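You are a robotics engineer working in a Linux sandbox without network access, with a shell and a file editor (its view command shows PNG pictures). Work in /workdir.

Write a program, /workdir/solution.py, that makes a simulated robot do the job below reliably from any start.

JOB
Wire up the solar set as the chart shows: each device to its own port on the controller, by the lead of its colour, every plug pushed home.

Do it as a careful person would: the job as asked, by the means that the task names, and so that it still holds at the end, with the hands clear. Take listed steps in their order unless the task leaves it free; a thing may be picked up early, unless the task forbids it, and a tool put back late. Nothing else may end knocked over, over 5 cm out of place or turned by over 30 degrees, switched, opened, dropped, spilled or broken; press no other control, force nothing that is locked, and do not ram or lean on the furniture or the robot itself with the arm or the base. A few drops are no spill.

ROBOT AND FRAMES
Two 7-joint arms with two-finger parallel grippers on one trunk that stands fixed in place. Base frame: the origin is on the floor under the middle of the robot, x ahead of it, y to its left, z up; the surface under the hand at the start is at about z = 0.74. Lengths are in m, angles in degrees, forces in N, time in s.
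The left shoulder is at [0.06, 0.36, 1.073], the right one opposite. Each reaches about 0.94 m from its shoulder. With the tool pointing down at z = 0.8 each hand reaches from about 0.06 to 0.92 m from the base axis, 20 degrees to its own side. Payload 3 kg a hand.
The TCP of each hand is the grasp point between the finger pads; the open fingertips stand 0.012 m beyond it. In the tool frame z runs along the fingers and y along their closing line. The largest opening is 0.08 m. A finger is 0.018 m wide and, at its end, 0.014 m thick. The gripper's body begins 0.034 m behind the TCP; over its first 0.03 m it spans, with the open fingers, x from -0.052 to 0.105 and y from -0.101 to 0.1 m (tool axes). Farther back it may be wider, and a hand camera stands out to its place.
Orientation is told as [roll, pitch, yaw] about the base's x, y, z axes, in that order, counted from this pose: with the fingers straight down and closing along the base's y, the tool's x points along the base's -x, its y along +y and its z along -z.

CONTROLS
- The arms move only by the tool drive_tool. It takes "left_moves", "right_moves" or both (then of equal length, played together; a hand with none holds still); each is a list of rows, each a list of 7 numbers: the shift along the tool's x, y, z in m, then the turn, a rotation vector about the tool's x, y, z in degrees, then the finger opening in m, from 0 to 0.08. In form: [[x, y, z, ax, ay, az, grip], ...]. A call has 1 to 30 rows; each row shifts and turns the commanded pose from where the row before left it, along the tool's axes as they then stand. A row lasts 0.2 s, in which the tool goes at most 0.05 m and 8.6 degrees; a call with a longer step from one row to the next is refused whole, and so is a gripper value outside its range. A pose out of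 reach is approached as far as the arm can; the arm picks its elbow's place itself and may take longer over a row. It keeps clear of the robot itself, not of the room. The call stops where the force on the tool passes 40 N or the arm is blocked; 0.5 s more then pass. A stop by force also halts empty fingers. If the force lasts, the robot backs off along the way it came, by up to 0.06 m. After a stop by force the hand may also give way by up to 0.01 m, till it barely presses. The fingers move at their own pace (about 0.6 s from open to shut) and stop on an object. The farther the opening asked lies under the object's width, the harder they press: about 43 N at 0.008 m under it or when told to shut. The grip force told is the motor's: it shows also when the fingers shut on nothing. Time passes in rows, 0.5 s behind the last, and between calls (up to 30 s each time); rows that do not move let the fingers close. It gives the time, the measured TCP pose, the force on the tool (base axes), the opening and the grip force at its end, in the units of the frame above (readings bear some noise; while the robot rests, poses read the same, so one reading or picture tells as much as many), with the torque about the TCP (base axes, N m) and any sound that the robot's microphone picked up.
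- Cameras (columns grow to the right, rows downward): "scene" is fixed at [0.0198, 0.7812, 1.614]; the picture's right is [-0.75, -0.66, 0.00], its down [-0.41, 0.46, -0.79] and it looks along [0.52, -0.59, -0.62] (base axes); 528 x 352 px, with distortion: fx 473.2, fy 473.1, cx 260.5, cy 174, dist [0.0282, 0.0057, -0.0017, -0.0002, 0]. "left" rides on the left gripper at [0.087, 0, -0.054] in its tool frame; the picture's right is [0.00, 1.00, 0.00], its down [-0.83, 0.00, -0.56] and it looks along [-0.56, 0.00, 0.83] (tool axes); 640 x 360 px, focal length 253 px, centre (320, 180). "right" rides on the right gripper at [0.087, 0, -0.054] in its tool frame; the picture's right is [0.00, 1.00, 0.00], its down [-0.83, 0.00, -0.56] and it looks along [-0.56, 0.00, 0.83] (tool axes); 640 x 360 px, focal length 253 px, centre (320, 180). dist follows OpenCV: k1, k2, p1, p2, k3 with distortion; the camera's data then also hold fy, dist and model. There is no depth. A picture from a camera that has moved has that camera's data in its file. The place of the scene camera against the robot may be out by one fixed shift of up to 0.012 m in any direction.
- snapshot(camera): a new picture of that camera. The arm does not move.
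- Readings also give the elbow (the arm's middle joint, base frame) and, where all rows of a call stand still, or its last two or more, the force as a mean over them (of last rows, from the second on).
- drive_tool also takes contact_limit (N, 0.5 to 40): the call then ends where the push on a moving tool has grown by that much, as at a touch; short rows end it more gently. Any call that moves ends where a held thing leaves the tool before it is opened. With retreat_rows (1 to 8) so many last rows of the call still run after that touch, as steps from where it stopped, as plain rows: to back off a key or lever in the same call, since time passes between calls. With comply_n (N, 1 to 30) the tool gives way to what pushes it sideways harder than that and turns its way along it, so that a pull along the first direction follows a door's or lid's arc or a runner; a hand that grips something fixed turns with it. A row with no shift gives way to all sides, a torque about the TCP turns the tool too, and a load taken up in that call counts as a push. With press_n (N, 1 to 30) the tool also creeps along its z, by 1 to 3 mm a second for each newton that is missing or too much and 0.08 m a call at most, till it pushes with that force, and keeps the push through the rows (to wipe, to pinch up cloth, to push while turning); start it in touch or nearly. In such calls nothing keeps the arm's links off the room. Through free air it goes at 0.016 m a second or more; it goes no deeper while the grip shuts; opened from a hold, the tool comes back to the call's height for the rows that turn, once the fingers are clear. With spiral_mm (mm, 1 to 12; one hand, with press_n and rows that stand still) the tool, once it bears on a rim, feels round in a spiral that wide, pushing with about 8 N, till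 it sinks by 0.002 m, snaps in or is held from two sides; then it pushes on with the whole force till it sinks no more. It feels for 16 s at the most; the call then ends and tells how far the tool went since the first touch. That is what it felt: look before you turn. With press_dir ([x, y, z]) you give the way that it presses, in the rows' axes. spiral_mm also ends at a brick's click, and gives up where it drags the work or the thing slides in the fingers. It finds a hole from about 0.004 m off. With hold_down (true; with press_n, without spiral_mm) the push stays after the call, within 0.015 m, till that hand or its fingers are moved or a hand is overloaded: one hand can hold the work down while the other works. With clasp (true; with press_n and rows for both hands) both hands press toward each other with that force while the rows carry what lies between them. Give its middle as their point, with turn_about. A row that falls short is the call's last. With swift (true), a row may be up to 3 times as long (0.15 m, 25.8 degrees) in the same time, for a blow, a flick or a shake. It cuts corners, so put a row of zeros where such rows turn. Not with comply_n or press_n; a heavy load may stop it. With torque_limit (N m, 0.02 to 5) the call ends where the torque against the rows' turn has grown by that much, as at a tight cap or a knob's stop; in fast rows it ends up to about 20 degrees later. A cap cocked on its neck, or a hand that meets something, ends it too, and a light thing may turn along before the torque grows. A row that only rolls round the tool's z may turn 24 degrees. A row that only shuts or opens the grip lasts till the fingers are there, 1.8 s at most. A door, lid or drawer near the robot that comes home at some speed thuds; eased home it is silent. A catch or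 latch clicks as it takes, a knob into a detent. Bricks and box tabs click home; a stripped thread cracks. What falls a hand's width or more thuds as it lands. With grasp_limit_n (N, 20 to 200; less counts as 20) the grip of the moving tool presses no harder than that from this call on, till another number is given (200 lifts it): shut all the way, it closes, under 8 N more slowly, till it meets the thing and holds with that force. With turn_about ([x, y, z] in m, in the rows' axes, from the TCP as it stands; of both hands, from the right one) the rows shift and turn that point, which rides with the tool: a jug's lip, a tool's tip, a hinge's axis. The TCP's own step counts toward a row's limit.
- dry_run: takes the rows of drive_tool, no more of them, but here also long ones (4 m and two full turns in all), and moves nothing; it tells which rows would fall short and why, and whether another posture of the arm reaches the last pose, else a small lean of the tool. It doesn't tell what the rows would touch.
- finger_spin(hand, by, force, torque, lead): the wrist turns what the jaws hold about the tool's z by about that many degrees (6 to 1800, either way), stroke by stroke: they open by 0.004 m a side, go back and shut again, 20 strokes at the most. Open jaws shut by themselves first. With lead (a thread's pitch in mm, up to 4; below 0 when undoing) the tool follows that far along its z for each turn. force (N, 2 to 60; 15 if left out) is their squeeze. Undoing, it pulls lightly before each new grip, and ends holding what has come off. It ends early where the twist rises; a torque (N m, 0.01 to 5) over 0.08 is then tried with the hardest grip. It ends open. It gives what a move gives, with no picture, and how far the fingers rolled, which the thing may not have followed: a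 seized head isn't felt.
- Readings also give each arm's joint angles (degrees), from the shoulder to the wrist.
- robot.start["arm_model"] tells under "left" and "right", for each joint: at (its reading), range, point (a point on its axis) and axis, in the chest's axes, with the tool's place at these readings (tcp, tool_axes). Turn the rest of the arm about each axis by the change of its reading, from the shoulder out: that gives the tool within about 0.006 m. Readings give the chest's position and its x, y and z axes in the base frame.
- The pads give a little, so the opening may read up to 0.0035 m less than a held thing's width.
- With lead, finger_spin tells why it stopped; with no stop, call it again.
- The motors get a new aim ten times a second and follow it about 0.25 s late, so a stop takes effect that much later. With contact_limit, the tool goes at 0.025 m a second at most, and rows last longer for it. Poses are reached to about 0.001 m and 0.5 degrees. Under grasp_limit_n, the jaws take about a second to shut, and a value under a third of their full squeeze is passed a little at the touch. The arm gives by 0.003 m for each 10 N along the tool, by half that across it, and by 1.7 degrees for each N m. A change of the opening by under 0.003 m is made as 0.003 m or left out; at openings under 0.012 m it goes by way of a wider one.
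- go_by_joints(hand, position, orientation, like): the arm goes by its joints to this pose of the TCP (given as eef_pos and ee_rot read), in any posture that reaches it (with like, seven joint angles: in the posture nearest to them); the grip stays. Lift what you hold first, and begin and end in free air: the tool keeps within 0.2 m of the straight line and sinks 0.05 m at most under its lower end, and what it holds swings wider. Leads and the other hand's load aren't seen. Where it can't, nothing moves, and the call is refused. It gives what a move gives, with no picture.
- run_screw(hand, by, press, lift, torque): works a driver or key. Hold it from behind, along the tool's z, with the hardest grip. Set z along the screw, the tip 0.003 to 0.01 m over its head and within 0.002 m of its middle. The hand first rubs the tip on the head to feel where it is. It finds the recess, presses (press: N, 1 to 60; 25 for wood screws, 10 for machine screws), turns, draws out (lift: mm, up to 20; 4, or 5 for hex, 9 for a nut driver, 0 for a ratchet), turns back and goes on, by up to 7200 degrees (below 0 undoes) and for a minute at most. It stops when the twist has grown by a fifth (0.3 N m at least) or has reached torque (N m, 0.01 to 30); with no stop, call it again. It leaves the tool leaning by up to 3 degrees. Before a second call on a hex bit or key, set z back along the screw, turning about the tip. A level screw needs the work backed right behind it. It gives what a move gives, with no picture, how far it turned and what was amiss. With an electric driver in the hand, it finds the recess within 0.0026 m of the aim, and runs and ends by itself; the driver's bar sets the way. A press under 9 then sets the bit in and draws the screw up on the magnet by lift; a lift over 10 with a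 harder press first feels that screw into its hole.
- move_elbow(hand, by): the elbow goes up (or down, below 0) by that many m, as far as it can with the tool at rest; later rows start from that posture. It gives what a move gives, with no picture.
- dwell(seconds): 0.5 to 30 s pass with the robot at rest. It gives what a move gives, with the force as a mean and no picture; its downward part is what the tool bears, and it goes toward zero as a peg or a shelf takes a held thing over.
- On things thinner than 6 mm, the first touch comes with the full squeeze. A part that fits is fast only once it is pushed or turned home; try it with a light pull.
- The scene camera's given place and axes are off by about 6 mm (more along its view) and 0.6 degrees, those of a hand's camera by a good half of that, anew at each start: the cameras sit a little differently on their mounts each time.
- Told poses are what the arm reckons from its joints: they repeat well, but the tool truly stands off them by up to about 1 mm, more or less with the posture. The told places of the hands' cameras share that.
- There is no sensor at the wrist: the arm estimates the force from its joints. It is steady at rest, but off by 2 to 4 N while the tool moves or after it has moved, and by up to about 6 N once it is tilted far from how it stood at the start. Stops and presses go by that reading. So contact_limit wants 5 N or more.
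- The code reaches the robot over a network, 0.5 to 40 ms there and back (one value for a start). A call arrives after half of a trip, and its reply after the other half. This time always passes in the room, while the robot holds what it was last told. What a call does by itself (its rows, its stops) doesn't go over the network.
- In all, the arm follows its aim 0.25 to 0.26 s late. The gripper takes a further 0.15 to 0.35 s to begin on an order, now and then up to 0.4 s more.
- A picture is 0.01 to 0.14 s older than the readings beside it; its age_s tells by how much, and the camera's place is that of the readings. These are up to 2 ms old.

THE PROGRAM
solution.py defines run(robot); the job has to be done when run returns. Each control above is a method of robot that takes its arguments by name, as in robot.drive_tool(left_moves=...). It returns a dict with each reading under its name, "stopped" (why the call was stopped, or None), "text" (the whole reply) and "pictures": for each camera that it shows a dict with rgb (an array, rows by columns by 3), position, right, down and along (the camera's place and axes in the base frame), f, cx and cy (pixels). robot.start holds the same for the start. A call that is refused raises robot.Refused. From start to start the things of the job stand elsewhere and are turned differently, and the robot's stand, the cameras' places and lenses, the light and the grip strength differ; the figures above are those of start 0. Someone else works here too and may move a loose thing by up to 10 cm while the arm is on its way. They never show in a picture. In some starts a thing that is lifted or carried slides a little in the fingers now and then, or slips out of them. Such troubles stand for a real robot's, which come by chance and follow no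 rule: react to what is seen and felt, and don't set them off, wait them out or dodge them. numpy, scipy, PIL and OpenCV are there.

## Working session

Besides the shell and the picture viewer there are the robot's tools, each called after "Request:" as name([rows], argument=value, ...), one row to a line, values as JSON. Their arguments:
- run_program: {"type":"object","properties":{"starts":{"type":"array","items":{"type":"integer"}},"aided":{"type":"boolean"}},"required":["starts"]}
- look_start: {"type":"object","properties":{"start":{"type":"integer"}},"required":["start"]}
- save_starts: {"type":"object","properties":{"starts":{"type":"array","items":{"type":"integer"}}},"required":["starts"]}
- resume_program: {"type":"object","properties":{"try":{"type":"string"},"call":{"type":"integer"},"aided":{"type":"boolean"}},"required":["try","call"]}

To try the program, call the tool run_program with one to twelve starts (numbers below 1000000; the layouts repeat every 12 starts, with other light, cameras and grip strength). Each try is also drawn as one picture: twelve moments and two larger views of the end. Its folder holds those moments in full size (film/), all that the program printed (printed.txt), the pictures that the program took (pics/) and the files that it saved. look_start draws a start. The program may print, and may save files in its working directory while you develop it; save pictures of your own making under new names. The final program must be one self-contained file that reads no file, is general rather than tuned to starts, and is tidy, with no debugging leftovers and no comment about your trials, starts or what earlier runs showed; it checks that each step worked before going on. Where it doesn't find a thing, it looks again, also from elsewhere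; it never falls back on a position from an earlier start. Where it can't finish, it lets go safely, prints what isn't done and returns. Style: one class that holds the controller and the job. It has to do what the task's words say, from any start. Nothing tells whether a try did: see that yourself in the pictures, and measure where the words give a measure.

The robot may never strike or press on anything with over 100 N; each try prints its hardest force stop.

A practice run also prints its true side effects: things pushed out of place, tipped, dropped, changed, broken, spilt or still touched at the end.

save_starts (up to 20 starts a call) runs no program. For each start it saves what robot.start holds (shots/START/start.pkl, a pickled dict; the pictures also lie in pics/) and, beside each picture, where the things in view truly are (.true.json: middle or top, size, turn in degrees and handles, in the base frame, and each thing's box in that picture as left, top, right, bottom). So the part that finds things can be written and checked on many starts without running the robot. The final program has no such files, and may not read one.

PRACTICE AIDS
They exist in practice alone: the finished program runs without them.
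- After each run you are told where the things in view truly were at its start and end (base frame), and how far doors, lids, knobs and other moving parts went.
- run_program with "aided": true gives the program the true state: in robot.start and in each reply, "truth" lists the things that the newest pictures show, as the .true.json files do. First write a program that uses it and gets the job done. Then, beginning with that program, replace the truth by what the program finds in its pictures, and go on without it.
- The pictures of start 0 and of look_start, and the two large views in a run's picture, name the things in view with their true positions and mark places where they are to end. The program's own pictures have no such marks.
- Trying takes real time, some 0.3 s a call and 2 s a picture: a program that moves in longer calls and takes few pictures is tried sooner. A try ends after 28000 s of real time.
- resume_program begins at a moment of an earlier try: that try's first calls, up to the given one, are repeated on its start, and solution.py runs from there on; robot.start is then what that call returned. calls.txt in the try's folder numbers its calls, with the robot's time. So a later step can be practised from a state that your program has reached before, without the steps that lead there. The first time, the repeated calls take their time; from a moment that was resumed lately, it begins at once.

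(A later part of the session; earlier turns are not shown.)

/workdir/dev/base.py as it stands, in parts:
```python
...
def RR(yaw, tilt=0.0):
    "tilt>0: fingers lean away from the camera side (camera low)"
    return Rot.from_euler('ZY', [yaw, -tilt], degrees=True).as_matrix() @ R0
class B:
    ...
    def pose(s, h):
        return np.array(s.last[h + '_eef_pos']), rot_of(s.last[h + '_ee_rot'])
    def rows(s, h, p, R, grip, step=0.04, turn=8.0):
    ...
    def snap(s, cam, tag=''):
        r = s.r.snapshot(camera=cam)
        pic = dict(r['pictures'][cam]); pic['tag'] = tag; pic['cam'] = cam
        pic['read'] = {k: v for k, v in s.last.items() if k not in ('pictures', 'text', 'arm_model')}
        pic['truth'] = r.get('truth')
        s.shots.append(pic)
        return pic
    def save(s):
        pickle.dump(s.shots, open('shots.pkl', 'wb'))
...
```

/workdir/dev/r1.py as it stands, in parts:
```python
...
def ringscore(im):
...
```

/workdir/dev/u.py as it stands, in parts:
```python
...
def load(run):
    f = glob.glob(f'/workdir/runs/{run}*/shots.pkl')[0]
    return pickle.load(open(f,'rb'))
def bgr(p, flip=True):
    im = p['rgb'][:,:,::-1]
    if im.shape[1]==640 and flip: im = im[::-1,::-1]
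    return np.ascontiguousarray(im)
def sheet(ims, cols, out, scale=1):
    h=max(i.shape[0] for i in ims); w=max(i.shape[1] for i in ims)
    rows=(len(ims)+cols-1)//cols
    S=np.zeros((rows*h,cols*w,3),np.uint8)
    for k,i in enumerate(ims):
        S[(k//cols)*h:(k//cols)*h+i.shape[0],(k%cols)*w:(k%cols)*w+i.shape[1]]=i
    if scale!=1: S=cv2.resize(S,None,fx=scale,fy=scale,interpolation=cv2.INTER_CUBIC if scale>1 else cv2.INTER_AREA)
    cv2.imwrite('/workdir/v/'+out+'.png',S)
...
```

Request:
run_program(starts=[12,13,14,15,16,17,18,19,20,21,22,23], aided=true)

```text
start 12: the program crashed; ended at 8 s after 8 calls; force stops 0; side effects: none; picture: runs/005_start12/film.png
truly, at the start (base frame, m): red lead middle [0.611, 0.204, 0.743]; red plug middle [0.546, 0.066, 0.747], turned 66.0 degrees; red plug middle [0.59, 0.066, 0.747], turned 57.0 degrees; yellow lead middle [0.609, -0.307, 0.743]; yellow plug middle [0.566, -0.17, 0.747], turned 115.0 degrees; yellow plug middle [0.607, -0.155, 0.747], turned 100.0 degrees; blue lead middle [0.758, 0.263, 0.743]; blue plug middle [0.709, 0.131, 0.747], turned 53.0 degrees; blue plug middle [0.749, 0.111, 0.747], turned 70.0 degrees; white lead middle [0.736, -0.378, 0.743]; white plug middle [0.645, -0.259, 0.747], turned 116.0 degrees; white plug middle [0.684, -0.238, 0.747], turned 122.0 degrees; green lead middle [0.567, 0.284, 0.743]; green plug middle [0.553, 0.136, 0.747], turned 98.0 degrees; green plug middle [0.597, 0.138, 0.747], turned 120.0 degrees; lingonberry tartlet middle [0.675, 0.48, 0.752], turned -43.0 degrees
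truly, at the end (base frame, m): red lead middle [0.611, 0.204, 0.743]; red plug middle [0.546, 0.066, 0.747], turned 66.0 degrees; red plug middle [0.59, 0.066, 0.747], turned 57.0 degrees; yellow lead middle [0.609, -0.307, 0.743]; yellow plug middle [0.566, -0.17, 0.747], turned 115.0 degrees; yellow plug middle [0.607, -0.155, 0.747], turned 100.0 degrees; blue lead middle [0.758, 0.263, 0.743]; blue plug middle [0.709, 0.131, 0.747], turned 53.0 degrees; blue plug middle [0.749, 0.111, 0.747], turned 70.0 degrees; white lead middle [0.736, -0.378, 0.743]; white plug middle [0.645, -0.259, 0.747], turned 116.0 degrees; white plug middle [0.684, -0.238, 0.747], turned 122.0 degrees; green lead middle [0.567, 0.284, 0.743]; green plug middle [0.553, 0.136, 0.747], turned 98.0 degrees; green plug middle [0.597, 0.138, 0.747], turned 120.0 degrees; wiring chart middle [1.063, 0.008, 0.873], turned -88.0 degrees
[ 0.673 -0.031  0.   ]
right 2.7 [-0.4  0.3  0.5] [4.2, -43.8, -12.2, 149.7, -8.7, 73.7, -2.1]
left 4.4 [-0.8  0.2 -0.8] [9.0, 24.0, 7.2, 98.0, 1.1, 72.6, 15.4]
left 6.8 [ 1.  -0.2  0.9] [24.6, 56.6, 11.0, 57.7, -7.1, 76.2, 14.0]
left 7.9 [-36.3   7.4  -8.7] [29.5, 74.9, 8.7, 22.9, -10.0, 96.1, -5.0]
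Traceback (most recent call last):
  File "solution.py", line 93, in run
    go(h,cam-R@[0.087,0,-0.054],yaw*s,tilt);b.snap(h,tag)
    ~~^^^^^^^^^^^^^^^^^^^^^^^^^^^^^^^^^^^^^
  File "solution.py", line 78, in go
    b.drive(h,rows+[[0]*6+[0.08]]*3);ang[h]=(yaw,tilt)
    ~~~~~~~^^^^^^^^^^^^^^^^^^^^^^^^^
  File "solution.py", line 28, in drive
    s.last = s.r.drive_tool(**{h + '_moves': rows[i:i + 30]}, **kw)
             ~~~~~~~~~~~~~~^^^^^^^^^^^^^^^^^^^^^^^^^^^^^^^^^^^^^^^^
Refused: row 1 steps farther than a row can; nothing moved

start 13: the program crashed; ended at 7 s after 6 calls; force stops 0; side effects: none; picture: runs/005_start13/film.png
truly, at the start (base frame, m): red lead middle [0.681, 0.286, 0.743]; red plug middle [0.623, 0.147, 0.747], turned 91.0 degrees; red plug middle [0.665, 0.136, 0.747], turned 76.0 degrees; yellow lead middle [0.584, -0.29, 0.744]; yellow plug middle [0.541, -0.148, 0.747], turned 99.0 degrees; yellow plug middle [0.585, -0.142, 0.747], turned 114.0 degrees; blue lead middle [0.748, 0.261, 0.743]; blue plug middle [0.717, 0.114, 0.747], turned 73.0 degrees; blue plug middle [0.761, 0.111, 0.747], turned 62.0 degrees; white lead middle [0.574, -0.392, 0.743]; white plug middle [0.556, -0.243, 0.747], turned 86.0 degrees; white plug middle [0.6, -0.244, 0.747], turned 93.0 degrees; green lead middle [0.559, 0.198, 0.743]; green plug middle [0.524, 0.052, 0.747], turned 83.0 degrees; green plug middle [0.568, 0.048, 0.747], turned 88.0 degrees; lingonberry tartlet middle [0.675, 0.43, 0.752], turned -43.0 degrees
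truly, at the end (base frame, m): red lead middle [0.681, 0.286, 0.743]; red plug middle [0.623, 0.147, 0.747], turned 91.0 degrees; red plug middle [0.665, 0.136, 0.747], turned 76.0 degrees; yellow lead middle [0.584, -0.29, 0.744]; yellow plug middle [0.541, -0.148, 0.747], turned 99.0 degrees; yellow plug middle [0.585, -0.142, 0.747], turned 114.0 degrees; blue lead middle [0.748, 0.261, 0.743]; blue plug middle [0.717, 0.114, 0.747], turned 73.0 degrees; blue plug middle [0.761, 0.111, 0.747], turned 62.0 degrees; white lead middle [0.574, -0.392, 0.743]; white plug middle [0.556, -0.243, 0.747], turned 86.0 degrees; white plug middle [0.6, -0.244, 0.747], turned 93.0 degrees; green lead middle [0.559, 0.198, 0.743]; green plug middle [0.524, 0.052, 0.747], turned 83.0 degrees; green plug middle [0.568, 0.048, 0.747], turned 88.0 degrees; wiring chart middle [1.073, -0.166, 0.873], turned -92.0 degrees
[ 0.678 -0.083  0.   ]
right 2.9 [0.6 0.1 0.3] [-2.9, -42.9, -6.4, 149.7, -4.5, 73.0, -6.2]
left 4.8 [-0.2 -0.1 -0.2] [13.3, 27.6, 7.3, 92.3, 1.7, 74.2, 19.4]
left 7.0 [-2.3  7.   2.6] [31.1, 72.4, 8.3, 28.0, -5.1, 89.6, 15.6]
Traceback (most recent call last):
  File "solution.py", line 93, in run
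    go(h,cam-R@[0.087,0,-0.054],yaw*s,tilt);b.snap(h,tag)
    ~~^^^^^^^^^^^^^^^^^^^^^^^^^^^^^^^^^^^^^
  File "solution.py", line 78, in go
    b.drive(h,rows+[[0]*6+[0.08]]*3);ang[h]=(yaw,tilt)
    ~~~~~~~^^^^^^^^^^^^^^^^^^^^^^^^^
  File "solution.py", line 28, in drive
    s.last = s.r.drive_tool(**{h + '_moves': rows[i:i + 30]}, **kw)
             ~~~~~~~~~~~~~~^^^^^^^^^^^^^^^^^^^^^^^^^^^^^^^^^^^^^^^^
Refused: row 1 steps farther than a row can; nothing moved

start 14: the program crashed; ended at 7 s after 8 calls; force stops 0; side effects: none; picture: runs/005_start14/film.png
truly, at the start (base frame, m): red lead middle [0.578, 0.066, 0.743]; red plug middle [0.486, -0.054, 0.747], turned -174.0 degrees; red plug middle [0.525, -0.075, 0.747], turned 62.0 degrees; yellow lead middle [0.545, -0.421, 0.743]; yellow plug middle [0.466, -0.294, 0.747], turned 114.0 degrees; yellow plug middle [0.506, -0.277, 0.747], turned 101.0 degrees; blue lead middle [0.648, 0.183, 0.744]; blue plug middle [0.637, 0.035, 0.747], turned -86.0 degrees; blue plug middle [0.681, 0.036, 0.747], turned 99.0 degrees; white lead middle [0.683, -0.488, 0.743]; white plug middle [0.598, -0.365, 0.747], turned 114.0 degrees; white plug middle [0.637, -0.345, 0.747], turned 119.0 degrees; green lead middle [0.564, 0.185, 0.743]; green plug middle [0.516, 0.045, 0.747], turned -114.0 degrees; green plug middle [0.562, 0.034, 0.747], turned -96.0 degrees; lingonberry tartlet middle [0.625, 0.38, 0.752], turned -43.0 degrees
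truly, at the end (base frame, m): red lead middle [0.578, 0.066, 0.743]; red plug middle [0.486, -0.054, 0.747], turned -174.0 degrees; red plug middle [0.525, -0.075, 0.747], turned 62.0 degrees; yellow lead middle [0.545, -0.421, 0.743]; yellow plug middle [0.466, -0.294, 0.747], turned 114.0 degrees; yellow plug middle [0.506, -0.277, 0.747], turned 101.0 degrees; blue lead middle [0.648, 0.183, 0.744]; blue plug middle [0.637, 0.035, 0.747], turned -86.0 degrees; blue plug middle [0.681, 0.036, 0.747], turned 99.0 degrees; white lead middle [0.683, -0.488, 0.743]; white plug middle [0.598, -0.365, 0.747], turned 114.0 degrees; white plug middle [0.637, -0.345, 0.747], turned 119.0 degrees; green lead middle [0.564, 0.185, 0.743]; green plug middle [0.516, 0.045, 0.747], turned -114.0 degrees; green plug middle [0.562, 0.034, 0.747], turned -96.0 degrees; wiring chart middle [1.027, -0.171, 0.873], turned -91.0 degrees
[ 0.624 -0.134  0.   ]
right 1.9 [-0.1  0.2 -0.1] [-4.1, -42.9, -5.4, 149.8, -3.9, 73.0, -7.0]
left 3.9 [ 0.  -0.1  0.1] [15.4, 22.4, 11.2, 100.8, 2.5, 70.6, 25.3]
left 6.3 [-0.1  0.3  0.2] [33.6, 64.4, 12.7, 43.7, -8.3, 82.0, 21.9]
left 7.3 [-46.1   9.5 -11.2] [35.9, 73.0, 11.3, 27.3, -8.0, 91.1, 14.6]
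Traceback (most recent call last):
  File "solution.py", line 93, in run
    go(h,cam-R@[0.087,0,-0.054],yaw*s,tilt);b.snap(h,tag)
    ~~^^^^^^^^^^^^^^^^^^^^^^^^^^^^^^^^^^^^^
  File "solution.py", line 78, in go
    b.drive(h,rows+[[0]*6+[0.08]]*3);ang[h]=(yaw,tilt)
    ~~~~~~~^^^^^^^^^^^^^^^^^^^^^^^^^
  File "solution.py", line 28, in drive
    s.last = s.r.drive_tool(**{h + '_moves': rows[i:i + 30]}, **kw)
             ~~~~~~~~~~~~~~^^^^^^^^^^^^^^^^^^^^^^^^^^^^^^^^^^^^^^^^
Refused: row 1 steps farther than a row can; nothing moved

start 15: the program crashed; ended at 8 s after 8 calls; force stops 0; side effects: none; picture: runs/005_start15/film.png
truly, at the start (base frame, m): red lead middle [0.688, 0.279, 0.743]; red plug middle [0.623, 0.141, 0.747], turned 72.0 degrees; red plug middle [0.666, 0.135, 0.747], turned -107.0 degrees; yellow lead middle [0.547, -0.308, 0.743]; yellow plug middle [0.515, -0.162, 0.747], turned 95.0 degrees; yellow plug middle [0.559, -0.159, 0.747], turned 81.0 degrees; blue lead middle [0.738, 0.31, 0.744]; blue plug middle [0.71, 0.162, 0.747], turned -18.0 degrees; blue plug middle [0.753, 0.162, 0.747], turned 11.0 degrees; white lead middle [0.632, -0.344, 0.743]; white plug middle [0.653, -0.195, 0.747], turned 71.0 degrees; white plug middle [0.695, -0.208, 0.747], turned 77.0 degrees; green lead middle [0.539, 0.266, 0.743]; green plug middle [0.528, 0.117, 0.747], turned 92.0 degrees; green plug middle [0.572, 0.12, 0.747], turned 97.0 degrees; lingonberry tartlet middle [0.675, 0.48, 0.752], turned -43.0 degrees
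truly, at the end (base frame, m): red lead middle [0.688, 0.279, 0.743]; red plug middle [0.623, 0.141, 0.747], turned 72.0 degrees; red plug middle [0.666, 0.135, 0.747], turned -107.0 degrees; yellow lead middle [0.547, -0.308, 0.743]; yellow plug middle [0.515, -0.162, 0.747], turned 95.0 degrees; yellow plug middle [0.559, -0.159, 0.747], turned 81.0 degrees; blue lead middle [0.738, 0.31, 0.744]; blue plug middle [0.71, 0.162, 0.747], turned -18.0 degrees; blue plug middle [0.753, 0.162, 0.747], turned 11.0 degrees; white lead middle [0.632, -0.344, 0.743]; white plug middle [0.653, -0.195, 0.747], turned 71.0 degrees; white plug middle [0.695, -0.208, 0.747], turned 77.0 degrees; green lead middle [0.539, 0.266, 0.743]; green plug middle [0.528, 0.117, 0.747], turned 92.0 degrees; green plug middle [0.572, 0.12, 0.747], turned 97.0 degrees; wiring chart middle [1.07, -0.03, 0.873], turned -93.0 degrees
[ 0.671 -0.033  0.   ]
right 2.8 [ 0.1  0.8 -0.1] [1.4, -43.4, -9.8, 149.7, -7.0, 73.3, -3.7]
left 4.7 [-0.8 -0.8 -0.3] [9.2, 23.9, 7.2, 98.0, 1.3, 72.9, 15.5]
left 7.0 [ 1.2  0.5 -0. ] [24.9, 56.0, 10.8, 58.8, -7.4, 75.4, 14.4]
left 8.3 [-35.7   8.   -8.8] [29.2, 73.5, 9.3, 25.5, -10.0, 95.2, -4.8]
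Traceback (most recent call last):
  File "solution.py", line 93, in run
    go(h,cam-R@[0.087,0,-0.054],yaw*s,tilt);b.snap(h,tag)
    ~~^^^^^^^^^^^^^^^^^^^^^^^^^^^^^^^^^^^^^
  File "solution.py", line 78, in go
    b.drive(h,rows+[[0]*6+[0.08]]*3);ang[h]=(yaw,tilt)
    ~~~~~~~^^^^^^^^^^^^^^^^^^^^^^^^^
  File "solution.py", line 28, in drive
    s.last = s.r.drive_tool(**{h + '_moves': rows[i:i + 30]}, **kw)
             ~~~~~~~~~~~~~~^^^^^^^^^^^^^^^^^^^^^^^^^^^^^^^^^^^^^^^^
Refused: row 1 steps farther than a row can; nothing moved

start 16: the program ran to its end; ended at 52 s after 32 calls; force stops 0; side effects: none; picture: runs/005_start16/film.png
truly, at the start (base frame, m): red lead middle [0.538, 0.17, 0.743]; red plug middle [0.467, 0.046, 0.747], turned 72.0 degrees; red plug middle [0.507, 0.064, 0.747], turned -134.0 degrees; yellow lead middle [0.558, -0.223, 0.743]; yellow plug middle [0.493, -0.088, 0.747], turned 108.0 degrees; yellow plug middle [0.535, -0.075, 0.747], turned 95.0 degrees; blue lead middle [0.663, 0.296, 0.743]; blue plug middle [0.636, 0.149, 0.747], turned 75.0 degrees; blue plug middle [0.68, 0.147, 0.747], turned 64.0 degrees; white lead middle [0.684, -0.369, 0.743]; white plug middle [0.647, -0.229, 0.747], turned 115.0 degrees; white plug middle [0.689, -0.216, 0.747], turned 101.0 degrees; green lead middle [0.457, 0.295, 0.743]; green plug middle [0.459, 0.145, 0.747], turned 101.0 degrees; green plug middle [0.503, 0.153, 0.747], turned 138.0 degrees; lingonberry tartlet middle [0.625, 0.48, 0.752], turned -43.0 degrees
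truly, at the end (base frame, m): red lead middle [0.538, 0.17, 0.743]; red plug middle [0.467, 0.046, 0.747], turned 72.0 degrees; red plug middle [0.507, 0.064, 0.747], turned -134.0 degrees; yellow lead middle [0.558, -0.223, 0.743]; yellow plug middle [0.493, -0.088, 0.747], turned 108.0 degrees; yellow plug middle [0.535, -0.075, 0.747], turned 95.0 degrees; blue lead middle [0.663, 0.296, 0.743]; blue plug middle [0.636, 0.149, 0.747], turned 75.0 degrees; blue plug middle [0.68, 0.147, 0.747], turned 64.0 degrees; white lead middle [0.684, -0.369, 0.743]; white plug middle [0.647, -0.229, 0.747], turned 115.0 degrees; white plug middle [0.689, -0.216, 0.747], turned 101.0 degrees; green lead middle [0.457, 0.295, 0.743]; green plug middle [0.459, 0.145, 0.747], turned 101.0 degrees; green plug middle [0.503, 0.153, 0.747], turned 138.0 degrees; lingonberry tartlet middle [0.625, 0.48, 0.752], turned -43.0 degrees
[ 0.62  -0.035  0.   ]
right 2.9 [0.2 0.3 0. ] [-0.2, -43.2, -8.5, 149.7, -6.1, 73.2, -4.7]
left 4.7 [-0.1  0.5  0.5] [12.3, 15.7, 4.9, 110.1, 3.3, 68.7, 15.7]
left 7.1 [-0.3 -1.   0.5] [26.0, 45.3, 10.2, 77.9, -5.3, 67.0, 16.1]
left 10.1 [0.2 0.5 0.3] [34.0, 65.1, 9.4, 41.1, -27.8, 91.1, -47.2]
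left 13.4 [-0.6  0.5 -0.8] [21.3, 33.7, 11.7, 102.1, -61.0, 31.3, -90.4]
left 15.8 [-0.4 -0.5  0.3] [-0.1, 33.7, 5.4, 110.1, -68.2, 5.4, -109.7]
left 18.0 [0.7 0.7 0.3] [1.7, 1.5, 12.0, 141.0, -59.0, 9.0, -110.2]
left 23.8 [ 0.1 -0.7  0.7] [7.6, 46.3, 2.0, 70.5, 0.1, 73.2, 8.9]
left 27.0 [-1.8 -0.4 -2.6] [-3.2, -43.6, -6.1, 150.6, -4.4, 72.4, -6.2]
right 29.5 [-0.2  0.   0.2] [9.3, 12.9, 1.2, 114.0, 2.3, 67.9, 9.2]
right 31.9 [1.  0.4 0.8] [21.7, 38.5, 8.3, 89.4, -3.7, 62.4, 11.1]
right 34.9 [ 0.1 -0.6  0.2] [26.3, 50.0, 10.5, 68.4, -29.2, 78.6, -45.9]
right 38.3 [-0.5  0.3 -0.2] [14.9, 28.9, 11.2, 110.2, -65.4, 25.6, -90.0]
right 40.7 [ 0.4 -0.8  0.5] [-10.1, 33.3, 8.6, 112.1, -66.5, 2.6, -118.5]
right 42.9 [-0.4  0.7 -0.8] [-7.6, -0.7, 12.0, 145.3, -57.5, 2.9, -118.7]
right 48.6 [0.7 0.  0.5] [0.9, 44.6, 3.6, 73.8, -2.0, 71.7, 4.5]
right 51.8 [-0.9  0.2 -1.3] [-7.2, -43.1, -2.8, 150.3, -2.1, 72.6, -8.8]

start 17: the program crashed; ended at 6 s after 6 calls; force stops 0; side effects: none; picture: runs/005_start17/film.png
truly, at the start (base frame, m): red lead middle [0.604, 0.085, 0.743]; red plug middle [0.524, -0.043, 0.747], turned 82.0 degrees; red plug middle [0.568, -0.04, 0.747], turned 109.0 degrees; yellow lead middle [0.532, -0.38, 0.743]; yellow plug middle [0.533, -0.23, 0.747], turned 82.0 degrees; yellow plug middle [0.576, -0.237, 0.747], turned 68.0 degrees; blue lead middle [0.69, 0.249, 0.743]; blue plug middle [0.64, 0.108, 0.747], turned 86.0 degrees; blue plug middle [0.683, 0.099, 0.747], turned 55.0 degrees; white lead middle [0.696, -0.446, 0.743]; white plug middle [0.706, -0.296, 0.747], turned 76.0 degrees; white plug middle [0.749, -0.306, 0.747], turned 81.0 degrees; green lead middle [0.58, 0.242, 0.743]; green plug middle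 [0.527, 0.103, 0.747], turned 75.0 degrees; green plug middle [0.569, 0.093, 0.747], turned 87.0 degrees; lingonberry tartlet middle [0.675, 0.38, 0.752], turned -43.0 degrees
truly, at the end (base frame, m): red lead middle [0.604, 0.085, 0.743]; red plug middle [0.524, -0.043, 0.747], turned 82.0 degrees; red plug middle [0.568, -0.04, 0.747], turned 109.0 degrees; yellow lead middle [0.532, -0.38, 0.743]; yellow plug middle [0.533, -0.23, 0.747], turned 82.0 degrees; yellow plug middle [0.576, -0.237, 0.747], turned 68.0 degrees; blue lead middle [0.69, 0.249, 0.743]; blue plug middle [0.64, 0.108, 0.747], turned 86.0 degrees; blue plug middle [0.683, 0.099, 0.747], turned 55.0 degrees; white lead middle [0.696, -0.446, 0.743]; white plug middle [0.706, -0.296, 0.747], turned 76.0 degrees; white plug middle [0.749, -0.306, 0.747], turned 81.0 degrees; green lead middle [0.58, 0.242, 0.743]; green plug middle [0.527, 0.103, 0.747], turned 75.0 degrees; green plug middle [0.569, 0.093, 0.747], turned 87.0 degrees; wiring chart middle [1.062, -0.117, 0.873], turned -90.0 degrees
[ 0.671 -0.133  0.   ]
right 2.3 [-0.1  0.3  0.2] [-2.6, -43.0, -6.6, 149.8, -4.7, 73.2, -6.2]
left 4.0 [ 0.2 -0.6  0.3] [17.5, 30.0, 7.5, 88.6, 2.4, 75.3, 23.4]
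left 5.9 [-9.8 41.  17.2] [32.3, 71.4, 8.6, 27.8, -4.3, 91.4, 20.0]
Traceback (most recent call last):
  File "solution.py", line 93, in run
    go(h,cam-R@[0.087,0,-0.054],yaw*s,tilt);b.snap(h,tag)
    ~~^^^^^^^^^^^^^^^^^^^^^^^^^^^^^^^^^^^^^
  File "solution.py", line 78, in go
    b.drive(h,rows+[[0]*6+[0.08]]*3);ang[h]=(yaw,tilt)
    ~~~~~~~^^^^^^^^^^^^^^^^^^^^^^^^^
  File "solution.py", line 28, in drive
    s.last = s.r.drive_tool(**{h + '_moves': rows[i:i + 30]}, **kw)
             ~~~~~~~~~~~~~~^^^^^^^^^^^^^^^^^^^^^^^^^^^^^^^^^^^^^^^^
Refused: row 1 steps farther than a row can; nothing moved

start 18: the program crashed; ended at 8 s after 8 calls; force stops 0; side effects: none; picture: runs/005_start18/film.png
truly, at the start (base frame, m): red lead middle [0.428, 0.055, 0.737]; red plug middle [0.496, -0.078, 0.747], turned -107.0 degrees; red plug middle [0.532, -0.052, 0.747], turned -148.0 degrees; yellow lead middle [0.552, -0.359, 0.743]; yellow plug middle [0.472, -0.24, 0.747], turned 133.0 degrees; yellow plug middle [0.507, -0.213, 0.747], turned 118.0 degrees; blue lead middle [0.679, 0.234, 0.743]; blue plug middle [0.642, 0.089, 0.747], turned 71.0 degrees; blue plug middle [0.686, 0.084, 0.747], turned 60.0 degrees; white lead middle [0.632, -0.501, 0.743]; white plug middle [0.606, -0.353, 0.747], turned 91.0 degrees; white plug middle [0.65, -0.352, 0.747], turned 92.0 degrees; green lead middle [0.453, 0.18, 0.742]; green plug middle [0.506, 0.04, 0.747], turned -166.0 degrees; green plug middle [0.544, 0.062, 0.747], turned -164.0 degrees; lingonberry tartlet middle [0.625, 0.38, 0.752], turned -43.0 degrees
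truly, at the end (base frame, m): red lead middle [0.428, 0.055, 0.737]; red plug middle [0.496, -0.078, 0.747], turned -107.0 degrees; red plug middle [0.532, -0.052, 0.747], turned -148.0 degrees; yellow lead middle [0.552, -0.359, 0.743]; yellow plug middle [0.472, -0.24, 0.747], turned 133.0 degrees; yellow plug middle [0.507, -0.213, 0.747], turned 118.0 degrees; blue lead middle [0.679, 0.234, 0.743]; blue plug middle [0.642, 0.089, 0.747], turned 71.0 degrees; blue plug middle [0.686, 0.084, 0.747], turned 60.0 degrees; white lead middle [0.632, -0.501, 0.743]; white plug middle [0.606, -0.353, 0.747], turned 91.0 degrees; white plug middle [0.65, -0.352, 0.747], turned 92.0 degrees; green lead middle [0.453, 0.18, 0.742]; green plug middle [0.506, 0.04, 0.747], turned -166.0 degrees; green plug middle [0.544, 0.062, 0.747], turned -164.0 degrees; wiring chart middle [1.015, -0.061, 0.873], turned -93.0 degrees
[ 0.616 -0.134  0.   ]
right 2.2 [-0.2  0.2  0.1] [-2.2, -43.1, -6.9, 149.8, -4.9, 73.1, -5.8]
left 3.9 [-0.8 -0.5 -0.5] [16.9, 21.0, 9.8, 102.9, 3.3, 69.7, 25.1]
left 6.4 [ 0.2 -0.2  0.4] [33.6, 61.2, 12.0, 49.5, -7.2, 79.3, 22.0]
left 7.6 [-42.8   9.4 -10.5] [37.0, 75.5, 10.8, 22.4, -8.0, 94.2, 11.7]
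Traceback (most recent call last):
  File "solution.py", line 93, in run
    go(h,cam-R@[0.087,0,-0.054],yaw*s,tilt);b.snap(h,tag)
    ~~^^^^^^^^^^^^^^^^^^^^^^^^^^^^^^^^^^^^^
  File "solution.py", line 78, in go
    b.drive(h,rows+[[0]*6+[0.08]]*3);ang[h]=(yaw,tilt)
    ~~~~~~~^^^^^^^^^^^^^^^^^^^^^^^^^
  File "solution.py", line 28, in drive
    s.last = s.r.drive_tool(**{h + '_moves': rows[i:i + 30]}, **kw)
             ~~~~~~~~~~~~~~^^^^^^^^^^^^^^^^^^^^^^^^^^^^^^^^^^^^^^^^
Refused: row 1 steps farther than a row can; nothing moved

start 19: the program crashed; ended at 8 s after 8 calls; force stops 0; side effects: none; picture: runs/005_start19/film.png
truly, at the start (base frame, m): red lead middle [0.646, 0.223, 0.743]; red plug middle [0.628, 0.075, 0.747], turned 16.0 degrees; red plug middle [0.671, 0.076, 0.747], turned 90.0 degrees; yellow lead middle [0.56, -0.427, 0.743]; yellow plug middle [0.568, -0.277, 0.747], turned 79.0 degrees; yellow plug middle [0.611, -0.286, 0.747], turned 43.0 degrees; blue lead middle [0.718, 0.299, 0.743]; blue plug middle [0.681, 0.151, 0.747], turned 89.0 degrees; blue plug middle [0.725, 0.154, 0.747], turned 100.0 degrees; white lead middle [0.63, -0.27, 0.743]; white plug middle [0.532, -0.153, 0.747], turned 123.0 degrees; white plug middle [0.575, -0.143, 0.747], turned 84.0 degrees; green lead middle [0.597, 0.233, 0.744]; green plug middle [0.521, 0.112, 0.747], turned -44.0 degrees; green plug middle [0.556, 0.083, 0.747], turned 24.0 degrees; lingonberry tartlet middle [0.675, 0.43, 0.752], turned -43.0 degrees
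truly, at the end (base frame, m): red lead middle [0.646, 0.223, 0.743]; red plug middle [0.628, 0.075, 0.747], turned 16.0 degrees; red plug middle [0.671, 0.076, 0.747], turned 90.0 degrees; yellow lead middle [0.56, -0.427, 0.743]; yellow plug middle [0.568, -0.277, 0.747], turned 79.0 degrees; yellow plug middle [0.611, -0.286, 0.747], turned 43.0 degrees; blue lead middle [0.718, 0.299, 0.743]; blue plug middle [0.681, 0.151, 0.747], turned 89.0 degrees; blue plug middle [0.725, 0.154, 0.747], turned 100.0 degrees; white lead middle [0.63, -0.27, 0.743]; white plug middle [0.532, -0.153, 0.747], turned 123.0 degrees; white plug middle [0.575, -0.143, 0.747], turned 84.0 degrees; green lead middle [0.597, 0.233, 0.744]; green plug middle [0.521, 0.112, 0.747], turned -44.0 degrees; green plug middle [0.556, 0.083, 0.747], turned 24.0 degrees; wiring chart middle [1.054, -0.041, 0.873], turned -92.0 degrees
[ 0.67  -0.085  0.   ]
right 2.5 [-0.2  0.7  0.6] [-1.0, -43.3, -7.8, 149.8, -5.6, 73.3, -5.1]
left 4.3 [-0.3 -0.1 -0. ] [13.2, 26.5, 7.8, 94.1, 1.8, 73.7, 20.1]
left 6.8 [-1.4 -0.3  0.4] [31.0, 70.5, 10.2, 32.1, -6.8, 87.6, 16.1]
left 7.5 [-48.2   9.7 -11.8] [31.7, 73.9, 10.0, 25.8, -7.0, 90.4, 14.5]
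Traceback (most recent call last):
  File "solution.py", line 93, in run
    go(h,cam-R@[0.087,0,-0.054],yaw*s,tilt);b.snap(h,tag)
    ~~^^^^^^^^^^^^^^^^^^^^^^^^^^^^^^^^^^^^^
  File "solution.py", line 78, in go
    b.drive(h,rows+[[0]*6+[0.08]]*3);ang[h]=(yaw,tilt)
    ~~~~~~~^^^^^^^^^^^^^^^^^^^^^^^^^
  File "solution.py", line 28, in drive
    s.last = s.r.drive_tool(**{h + '_moves': rows[i:i + 30]}, **kw)
             ~~~~~~~~~~~~~~^^^^^^^^^^^^^^^^^^^^^^^^^^^^^^^^^^^^^^^^
Refused: row 1 steps farther than a row can; nothing moved

start 20: the program crashed; ended at 5 s after 6 calls; force stops 0; side effects: none; picture: runs/005_start20/film.png
truly, at the start (base frame, m): red lead middle [0.554, 0.069, 0.743]; red plug middle [0.51, -0.074, 0.747], turned 100.0 degrees; red plug middle [0.554, -0.08, 0.747], turned 100.0 degrees; yellow lead middle [0.61, -0.396, 0.743]; yellow plug middle [0.537, -0.265, 0.747], turned 111.0 degrees; yellow plug middle [0.578, -0.249, 0.747], turned 98.0 degrees; blue lead middle [0.67, 0.193, 0.744]; blue plug middle [0.683, 0.05, 0.747], turned 1.0 degrees; blue plug middle [0.732, 0.051, 0.747], turned 107.0 degrees; white lead middle [0.719, -0.519, 0.743]; white plug middle [0.665, -0.379, 0.747], turned 100.0 degrees; white plug middle [0.708, -0.369, 0.747], turned 106.0 degrees; green lead middle [0.603, 0.155, 0.744]; green plug middle [0.559, 0.01, 0.747], turned 103.0 degrees; green plug middle [0.657, 0.011, 0.747], turned 43.0 degrees; lingonberry tartlet middle [0.675, 0.33, 0.752], turned -43.0 degrees
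truly, at the end (base frame, m): red lead middle [0.554, 0.069, 0.743]; red plug middle [0.51, -0.074, 0.747], turned 100.0 degrees; red plug middle [0.554, -0.08, 0.747], turned 100.0 degrees; yellow lead middle [0.61, -0.396, 0.743]; yellow plug middle [0.537, -0.265, 0.747], turned 111.0 degrees; yellow plug middle [0.578, -0.249, 0.747], turned 98.0 degrees; blue lead middle [0.67, 0.193, 0.744]; blue plug middle [0.683, 0.05, 0.747], turned 1.0 degrees; blue plug middle [0.732, 0.051, 0.747], turned 107.0 degrees; white lead middle [0.719, -0.519, 0.743]; white plug middle [0.665, -0.379, 0.747], turned 100.0 degrees; white plug middle [0.708, -0.369, 0.747], turned 106.0 degrees; green lead middle [0.603, 0.155, 0.744]; green plug middle [0.559, 0.01, 0.747], turned 103.0 degrees; green plug middle [0.657, 0.011, 0.747], turned 43.0 degrees; wiring chart middle [1.073, -0.179, 0.873], turned -93.0 degrees
[ 0.674 -0.181  0.   ]
right 1.9 [-0.2 -0.1  0.2] [-2.4, -43.1, -6.8, 149.8, -4.8, 73.1, -6.0]
left 3.6 [-0.4 -0.  -0.4] [20.7, 34.6, 8.2, 81.4, 2.2, 77.6, 27.5]
left 5.3 [-21.   82.9  36.7] [32.7, 71.3, 9.6, 25.2, -4.2, 94.6, 24.3]
Traceback (most recent call last):
  File "solution.py", line 93, in run
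    go(h,cam-R@[0.087,0,-0.054],yaw*s,tilt);b.snap(h,tag)
    ~~^^^^^^^^^^^^^^^^^^^^^^^^^^^^^^^^^^^^^
  File "solution.py", line 78, in go
    b.drive(h,rows+[[0]*6+[0.08]]*3);ang[h]=(yaw,tilt)
    ~~~~~~~^^^^^^^^^^^^^^^^^^^^^^^^^
  File "solution.py", line 28, in drive
    s.last = s.r.drive_tool(**{h + '_moves': rows[i:i + 30]}, **kw)
             ~~~~~~~~~~~~~~^^^^^^^^^^^^^^^^^^^^^^^^^^^^^^^^^^^^^^^^
Refused: row 1 steps farther than a row can; nothing moved

start 21: the program crashed; ended at 8 s after 8 calls; force stops 0; side effects: none; picture: runs/005_start21/film.png
truly, at the start (base frame, m): red lead middle [0.601, 0.247, 0.743]; red plug middle [0.559, 0.103, 0.747], turned 98.0 degrees; red plug middle [0.602, 0.097, 0.747], turned 82.0 degrees; yellow lead middle [0.613, -0.42, 0.743]; yellow plug middle [0.522, -0.301, 0.747], turned 120.0 degrees; yellow plug middle [0.56, -0.28, 0.747], turned 106.0 degrees; blue lead middle [0.709, 0.251, 0.743]; blue plug middle [0.655, 0.118, 0.747], turned 63.0 degrees; blue plug middle [0.695, 0.099, 0.747], turned 69.0 degrees; white lead middle [0.703, -0.442, 0.743]; white plug middle [0.651, -0.301, 0.747], turned 100.0 degrees; white plug middle [0.694, -0.292, 0.747], turned 105.0 degrees; green lead middle [0.471, 0.124, 0.743]; green plug middle [0.47, -0.026, 0.747], turned 96.0 degrees; green plug middle [0.513, -0.019, 0.747], turned 101.0 degrees; lingonberry tartlet middle [0.625, 0.43, 0.752], turned -43.0 degrees
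truly, at the end (base frame, m): red lead middle [0.601, 0.247, 0.743]; red plug middle [0.559, 0.103, 0.747], turned 98.0 degrees; red plug middle [0.602, 0.097, 0.747], turned 82.0 degrees; yellow lead middle [0.613, -0.42, 0.743]; yellow plug middle [0.522, -0.301, 0.747], turned 120.0 degrees; yellow plug middle [0.56, -0.28, 0.747], turned 106.0 degrees; blue lead middle [0.709, 0.251, 0.743]; blue plug middle [0.655, 0.118, 0.747], turned 63.0 degrees; blue plug middle [0.695, 0.099, 0.747], turned 69.0 degrees; white lead middle [0.703, -0.442, 0.743]; white plug middle [0.651, -0.301, 0.747], turned 100.0 degrees; white plug middle [0.694, -0.292, 0.747], turned 105.0 degrees; green lead middle [0.471, 0.124, 0.743]; green plug middle [0.47, -0.026, 0.747], turned 96.0 degrees; green plug middle [0.513, -0.019, 0.747], turned 101.0 degrees; wiring chart middle [1.01, -0.125, 0.873], turned -88.0 degrees
[ 0.626 -0.076  0.   ]
right 2.5 [ 0.  -0.3 -0.6] [-2.5, -43.1, -6.8, 149.9, -4.7, 72.9, -6.2]
left 4.0 [-1.  -0.4  0.1] [12.9, 18.8, 8.3, 105.9, 2.9, 69.6, 19.9]
left 6.4 [-0.4  0.8 -0.3] [28.0, 52.0, 11.9, 66.4, -6.9, 72.0, 19.1]
left 7.8 [-28.3   6.1  -6.6] [33.8, 73.7, 11.0, 24.8, -13.2, 97.5, -10.1]
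Traceback (most recent call last):
  File "solution.py", line 93, in run
    go(h,cam-R@[0.087,0,-0.054],yaw*s,tilt);b.snap(h,tag)
    ~~^^^^^^^^^^^^^^^^^^^^^^^^^^^^^^^^^^^^^
  File "solution.py", line 78, in go
    b.drive(h,rows+[[0]*6+[0.08]]*3);ang[h]=(yaw,tilt)
    ~~~~~~~^^^^^^^^^^^^^^^^^^^^^^^^^
  File "solution.py", line 28, in drive
    s.last = s.r.drive_tool(**{h + '_moves': rows[i:i + 30]}, **kw)
             ~~~~~~~~~~~~~~^^^^^^^^^^^^^^^^^^^^^^^^^^^^^^^^^^^^^^^^
Refused: row 1 steps farther than a row can; nothing moved

start 22: the program crashed; ended at 6 s after 6 calls; force stops 0; side effects: none; picture: runs/005_start22/film.png
truly, at the start (base frame, m): red lead middle [0.607, 0.189, 0.744]; red plug middle [0.636, 0.051, 0.748], turned -69.0 degrees; red plug middle [0.676, 0.048, 0.747], turned 112.0 degrees; yellow lead middle [0.546, -0.481, 0.743]; yellow plug middle [0.569, -0.333, 0.747], turned 73.0 degrees; yellow plug middle [0.611, -0.346, 0.747], turned 41.0 degrees; blue lead middle [0.731, 0.188, 0.743]; blue plug middle [0.712, 0.039, 0.747], turned 78.0 degrees; blue plug middle [0.755, 0.04, 0.747], turned 66.0 degrees; white lead middle [0.638, -0.349, 0.743]; white plug middle [0.551, -0.224, 0.747], turned 120.0 degrees; white plug middle [0.594, -0.217, 0.747], turned 83.0 degrees; green lead middle [0.624, 0.155, 0.744]; green plug middle [0.541, 0.021, 0.747], turned -5.0 degrees; green plug middle [0.59, 0.018, 0.747], turned -9.0 degrees; lingonberry tartlet middle [0.675, 0.38, 0.752], turned -43.0 degrees
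truly, at the end (base frame, m): red lead middle [0.607, 0.189, 0.744]; red plug middle [0.636, 0.051, 0.748], turned -69.0 degrees; red plug middle [0.676, 0.048, 0.747], turned 112.0 degrees; yellow lead middle [0.546, -0.481, 0.743]; yellow plug middle [0.569, -0.333, 0.747], turned 73.0 degrees; yellow plug middle [0.611, -0.346, 0.747], turned 41.0 degrees; blue lead middle [0.731, 0.188, 0.743]; blue plug middle [0.712, 0.039, 0.747], turned 78.0 degrees; blue plug middle [0.755, 0.04, 0.747], turned 66.0 degrees; white lead middle [0.638, -0.349, 0.743]; white plug middle [0.551, -0.224, 0.747], turned 120.0 degrees; white plug middle [0.594, -0.217, 0.747], turned 83.0 degrees; green lead middle [0.624, 0.155, 0.744]; green plug middle [0.541, 0.021, 0.747], turned -5.0 degrees; green plug middle [0.59, 0.018, 0.747], turned -9.0 degrees; wiring chart middle [1.062, -0.11, 0.873], turned -89.0 degrees
[ 0.671 -0.135  0.   ]
right 2.1 [-0.4  0.  -0.2] [-4.6, -42.9, -5.0, 149.9, -3.5, 73.0, -7.2]
left 3.9 [-0.2  0.6 -0.2] [18.5, 30.1, 6.2, 88.4, 3.2, 75.5, 23.1]
left 5.7 [-9.8 42.1 18.3] [33.0, 74.2, 8.0, 22.4, -4.1, 93.6, 19.7]
Traceback (most recent call last):
  File "solution.py", line 93, in run
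    go(h,cam-R@[0.087,0,-0.054],yaw*s,tilt);b.snap(h,tag)
    ~~^^^^^^^^^^^^^^^^^^^^^^^^^^^^^^^^^^^^^
  File "solution.py", line 78, in go
    b.drive(h,rows+[[0]*6+[0.08]]*3);ang[h]=(yaw,tilt)
    ~~~~~~~^^^^^^^^^^^^^^^^^^^^^^^^^
  File "solution.py", line 28, in drive
    s.last = s.r.drive_tool(**{h + '_moves': rows[i:i + 30]}, **kw)
             ~~~~~~~~~~~~~~^^^^^^^^^^^^^^^^^^^^^^^^^^^^^^^^^^^^^^^^
Refused: row 1 steps farther than a row can; nothing moved

start 23: the program crashed; ended at 8 s after 8 calls; force stops 0; side effects: none; picture: runs/005_start23/film.png
truly, at the start (base frame, m): red lead middle [0.581, 0.282, 0.743]; red plug middle [0.626, 0.139, 0.747], turned 132.0 degrees; red plug middle [0.666, 0.158, 0.747], turned 116.0 degrees; yellow lead middle [0.469, -0.266, 0.735]; yellow plug middle [0.533, -0.132, 0.747], turned -64.0 degrees; yellow plug middle [0.57, -0.156, 0.747], turned -40.0 degrees; blue lead middle [0.733, 0.279, 0.743]; blue plug middle [0.71, 0.131, 0.747], turned 77.0 degrees; blue plug middle [0.754, 0.131, 0.747], turned 65.0 degrees; white lead middle [0.647, -0.364, 0.743]; white plug middle [0.647, -0.214, 0.747], turned 79.0 degrees; white plug middle [0.691, -0.221, 0.747], turned 84.0 degrees; green lead middle [0.48, 0.19, 0.74]; green plug middle [0.514, 0.044, 0.747], turned -135.0 degrees; green plug middle [0.555, 0.061, 0.747], turned -162.0 degrees; lingonberry tartlet middle [0.675, 0.48, 0.752], turned -43.0 degrees
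truly, at the end (base frame, m): red lead middle [0.581, 0.282, 0.743]; red plug middle [0.626, 0.139, 0.747], turned 132.0 degrees; red plug middle [0.666, 0.158, 0.747], turned 116.0 degrees; yellow lead middle [0.469, -0.266, 0.735]; yellow plug middle [0.533, -0.132, 0.747], turned -64.0 degrees; yellow plug middle [0.57, -0.156, 0.747], turned -40.0 degrees; blue lead middle [0.733, 0.279, 0.743]; blue plug middle [0.71, 0.131, 0.747], turned 77.0 degrees; blue plug middle [0.754, 0.131, 0.747], turned 65.0 degrees; white lead middle [0.647, -0.364, 0.743]; white plug middle [0.647, -0.214, 0.747], turned 79.0 degrees; white plug middle [0.691, -0.221, 0.747], turned 84.0 degrees; green lead middle [0.48, 0.19, 0.74]; green plug middle [0.514, 0.044, 0.747], turned -135.0 degrees; green plug middle [0.555, 0.061, 0.747], turned -162.0 degrees; wiring chart middle [1.051, -0.088, 0.873], turned -91.0 degrees
[ 0.673 -0.027  0.   ]
right 2.5 [ 0.   0.  -0.2] [-0.3, -43.2, -8.5, 149.8, -6.1, 73.2, -4.7]
left 4.5 [-0.4 -0.2 -0.1] [8.1, 23.9, 7.8, 98.0, 0.9, 72.8, 15.3]
left 6.9 [-0.1 -0.3 -0.6] [24.0, 55.6, 11.4, 59.7, -7.7, 75.2, 14.0]
left 8.1 [-35.    7.8  -8.9] [28.5, 74.1, 11.1, 24.5, -12.4, 95.9, -7.0]
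Traceback (most recent call last):
  File "solution.py", line 93, in run
    go(h,cam-R@[0.087,0,-0.054],yaw*s,tilt);b.snap(h,tag)
    ~~^^^^^^^^^^^^^^^^^^^^^^^^^^^^^^^^^^^^^
  File "solution.py", line 78, in go
    b.drive(h,rows+[[0]*6+[0.08]]*3);ang[h]=(yaw,tilt)
    ~~~~~~~^^^^^^^^^^^^^^^^^^^^^^^^^
  File "solution.py", line 28, in drive
    s.last = s.r.drive_tool(**{h + '_moves': rows[i:i + 30]}, **kw)
             ~~~~~~~~~~~~~~^^^^^^^^^^^^^^^^^^^^^^^^^^^^^^^^^^^^^^^^
Refused: row 1 steps farther than a row can; nothing moved
```

```bash
cd /workdir; rm -rf runs/005_*; cat > dev/e5.py <<'EOF'
CAM=np.array([0.087,0,-0.054])
def within_reach(h,p,R):
    sh=np.array([0.06,0.36 if h=='left' else -0.36,1.073]);p=np.array(p,float)
    for _ in range(4):
        d=sh-(p-0.207*R[:,2]);al=d@R[:,2]
        far=np.hypot(al,np.linalg.norm(d-al*R[:,2])-0.088)-0.67
        if far<=0:break
        p[:2]+=far*d[:2]/np.linalg.norm(d[:2])
    return p
def run(robot):
    b = B(robot)
    ang={'left':(0,0),'right':(0,0)}
    def rows_to(h,p,yaw,tilt):
        p0,Ra=b.pose(h);y0,t0=ang[h];p=np.array(p,float)
        n=int(max(1,np.ceil(np.linalg.norm(p-p0)/0.045),np.ceil(np.hypot(yaw-y0,tilt-t0)/8.0)));rows=[];pa=p0
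        for i in range(1,n+1):
            Rb=RR(y0+(yaw-y0)*i/n,t0+(tilt-t0)*i/n);pb=within_reach(h,p0+(p-p0)*i/n,Rb)
            rv=Rot.from_matrix(Ra.T@Rb).as_rotvec();m=int(max(1,np.ceil(np.linalg.norm(pb-pa)/0.049),np.ceil(np.degrees(np.linalg.norm(rv))/8.5)))
            for k in range(m):
                rows.append([*map(float,(Ra@Rot.from_rotvec(rv*k/m).as_matrix()).T@(pb-pa)/m),*map(float,np.degrees(rv)/m),0.08])
            pa,Ra=pb,Rb
        ang[h]=(yaw,tilt)
        return rows,pa
    def go(**goals):
        rr={h:rows_to(h,*g) for h,g in goals.items()};n=max(len(r[0]) for r in rr.values())+3
        full={h:r[0]+[[0]*6+[0.08]]*(n-len(r[0])) for h,r in rr.items()}
        for i in range(0,n,30): b.last=robot.drive_tool(**{h+'_moves':r[i:i+30] for h,r in full.items()})
        for h in rr:
            e=np.linalg.norm(b.pose(h)[0]-rr[h][1])
            if e>0.002: print('short',h,goals[h],e,b.last['stopped'])
    def top(p,z,x0=0.45,y0=-0.6,nx=520,ny=1100,res=0.001):
        X=np.stack(np.broadcast_arrays((x0+res*np.arange(nx))[:,None],(y0+res*np.arange(ny))[None],z),-1)
        c=(X-p['position'])@np.array([p['right'],p['down'],p['along']]).T
        uv=(c[...,:2]/c[...,2:]*p['f']+[p['cx'],p['cy']]).astype(np.float32)
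        return cv2.remap(p['rgb'].astype(np.float32),uv[...,0],uv[...,1],cv2.INTER_LINEAR)
    sc=ringscore(top(robot.start['pictures']['right'],0.777));sc=cv2.dilate(sc,np.ones((3,3)))
    tot=sum(np.roll(sc,44*k,1) for k in range(-2,3));a,c=np.unravel_index(tot.argmax(),tot.shape)
    C=np.array([0.45+a/1000,-0.6+c/1000,0])
    park={'left':([0.38,0.42,1.12],0,0),'right':([0.38,-0.42,1.12],0,0)}
    def cam(dx,dy,z,yaw,tilt): return (C+[dx,dy,z]-RR(yaw,tilt)@CAM,yaw,tilt)
    go(left=cam(-0.04,0.30,1.06,0,-24),right=cam(-0.17,-0.03,1.05,0,-8));b.snap('left','S1');b.snap('right','S2')
    go(left=cam(-0.17,0.10,1.05,0,-8),right=cam(-0.04,-0.26,1.06,0,-24));b.snap('left','S2');b.snap('right','S1')
    go(right=park['right'])
    for h,s in (('left',1),('right',-1)):
        for tag,dx,dy,yaw,tilt,dist in [('K1',0.05,0.04,-25,0,0.20),('K2',0.08,0.08,-100,-10,0.22),('K3',0.08,0.04,-180,-34,0.23),('K4',0.14,0.26,-180,-34,0.21),('K5',0.13,0.25,-60,-5,0.21),('K6',0.10,0.18,35,10,0.23)]:
            R=RR(yaw*s,tilt);eye=C+[dx,dy*s,0.777]-dist*R@[-0.563,0,0.826]
            go(**{h:(eye-R@CAM,yaw*s,tilt)});b.snap(h,tag)
        go(**{h:park[h]})
    b.snap('scene')
    b.save()
EOF
(cat dev/base.py; sed -n '/^def ringscore/,/^if __name/p' dev/r1.py | head -n -1; cat dev/e5.py) > solution.py
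```

```text
(no output)
```

Request:
run_program(starts=[20], aided=true)

```text
start 20: the program ran to its end; ended at 54 s after 34 calls; force stops 0; side effects: none; picture: runs/006_start20/film.png
truly, at the start (base frame, m): red lead middle [0.554, 0.069, 0.743]; red plug middle [0.51, -0.074, 0.747], turned 100.0 degrees; red plug middle [0.554, -0.08, 0.747], turned 100.0 degrees; yellow lead middle [0.61, -0.396, 0.743]; yellow plug middle [0.537, -0.265, 0.747], turned 111.0 degrees; yellow plug middle [0.578, -0.249, 0.747], turned 98.0 degrees; blue lead middle [0.67, 0.193, 0.744]; blue plug middle [0.683, 0.05, 0.747], turned 1.0 degrees; blue plug middle [0.732, 0.051, 0.747], turned 107.0 degrees; white lead middle [0.719, -0.519, 0.743]; white plug middle [0.665, -0.379, 0.747], turned 100.0 degrees; white plug middle [0.708, -0.369, 0.747], turned 106.0 degrees; green lead middle [0.603, 0.155, 0.744]; green plug middle [0.559, 0.01, 0.747], turned 103.0 degrees; green plug middle [0.657, 0.011, 0.747], turned 43.0 degrees; lingonberry tartlet middle [0.675, 0.33, 0.752], turned -43.0 degrees
truly, at the end (base frame, m): red lead middle [0.554, 0.069, 0.743]; red plug middle [0.51, -0.074, 0.747], turned 100.0 degrees; red plug middle [0.554, -0.08, 0.747], turned 100.0 degrees; yellow lead middle [0.61, -0.396, 0.743]; yellow plug middle [0.537, -0.265, 0.747], turned 111.0 degrees; yellow plug middle [0.578, -0.249, 0.747], turned 98.0 degrees; blue lead middle [0.67, 0.193, 0.744]; blue plug middle [0.683, 0.05, 0.747], turned 1.0 degrees; blue plug middle [0.732, 0.051, 0.747], turned 107.0 degrees; white lead middle [0.719, -0.519, 0.743]; white plug middle [0.665, -0.379, 0.747], turned 100.0 degrees; white plug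 middle [0.708, -0.369, 0.747], turned 106.0 degrees; green lead middle [0.603, 0.155, 0.744]; green plug middle [0.559, 0.01, 0.747], turned 103.0 degrees; green plug middle [0.657, 0.011, 0.747], turned 43.0 degrees; bilberry tartlet middle [0.595, 0.4, 0.752], turned -90.0 degrees
short left ([0.38, 0.42, 1.12], 0, 0) 0.0031874754901017486 None
short right ([0.38, -0.42, 1.12], 0, 0) 0.0020049937655763706 None
```

```bash
cd /workdir/dev; python3 -c "
from u import *
s=load('006')
sheet([bgr(p) for p in s[:16]],4,'a',0.6)
"
```

```text
(no output)
```

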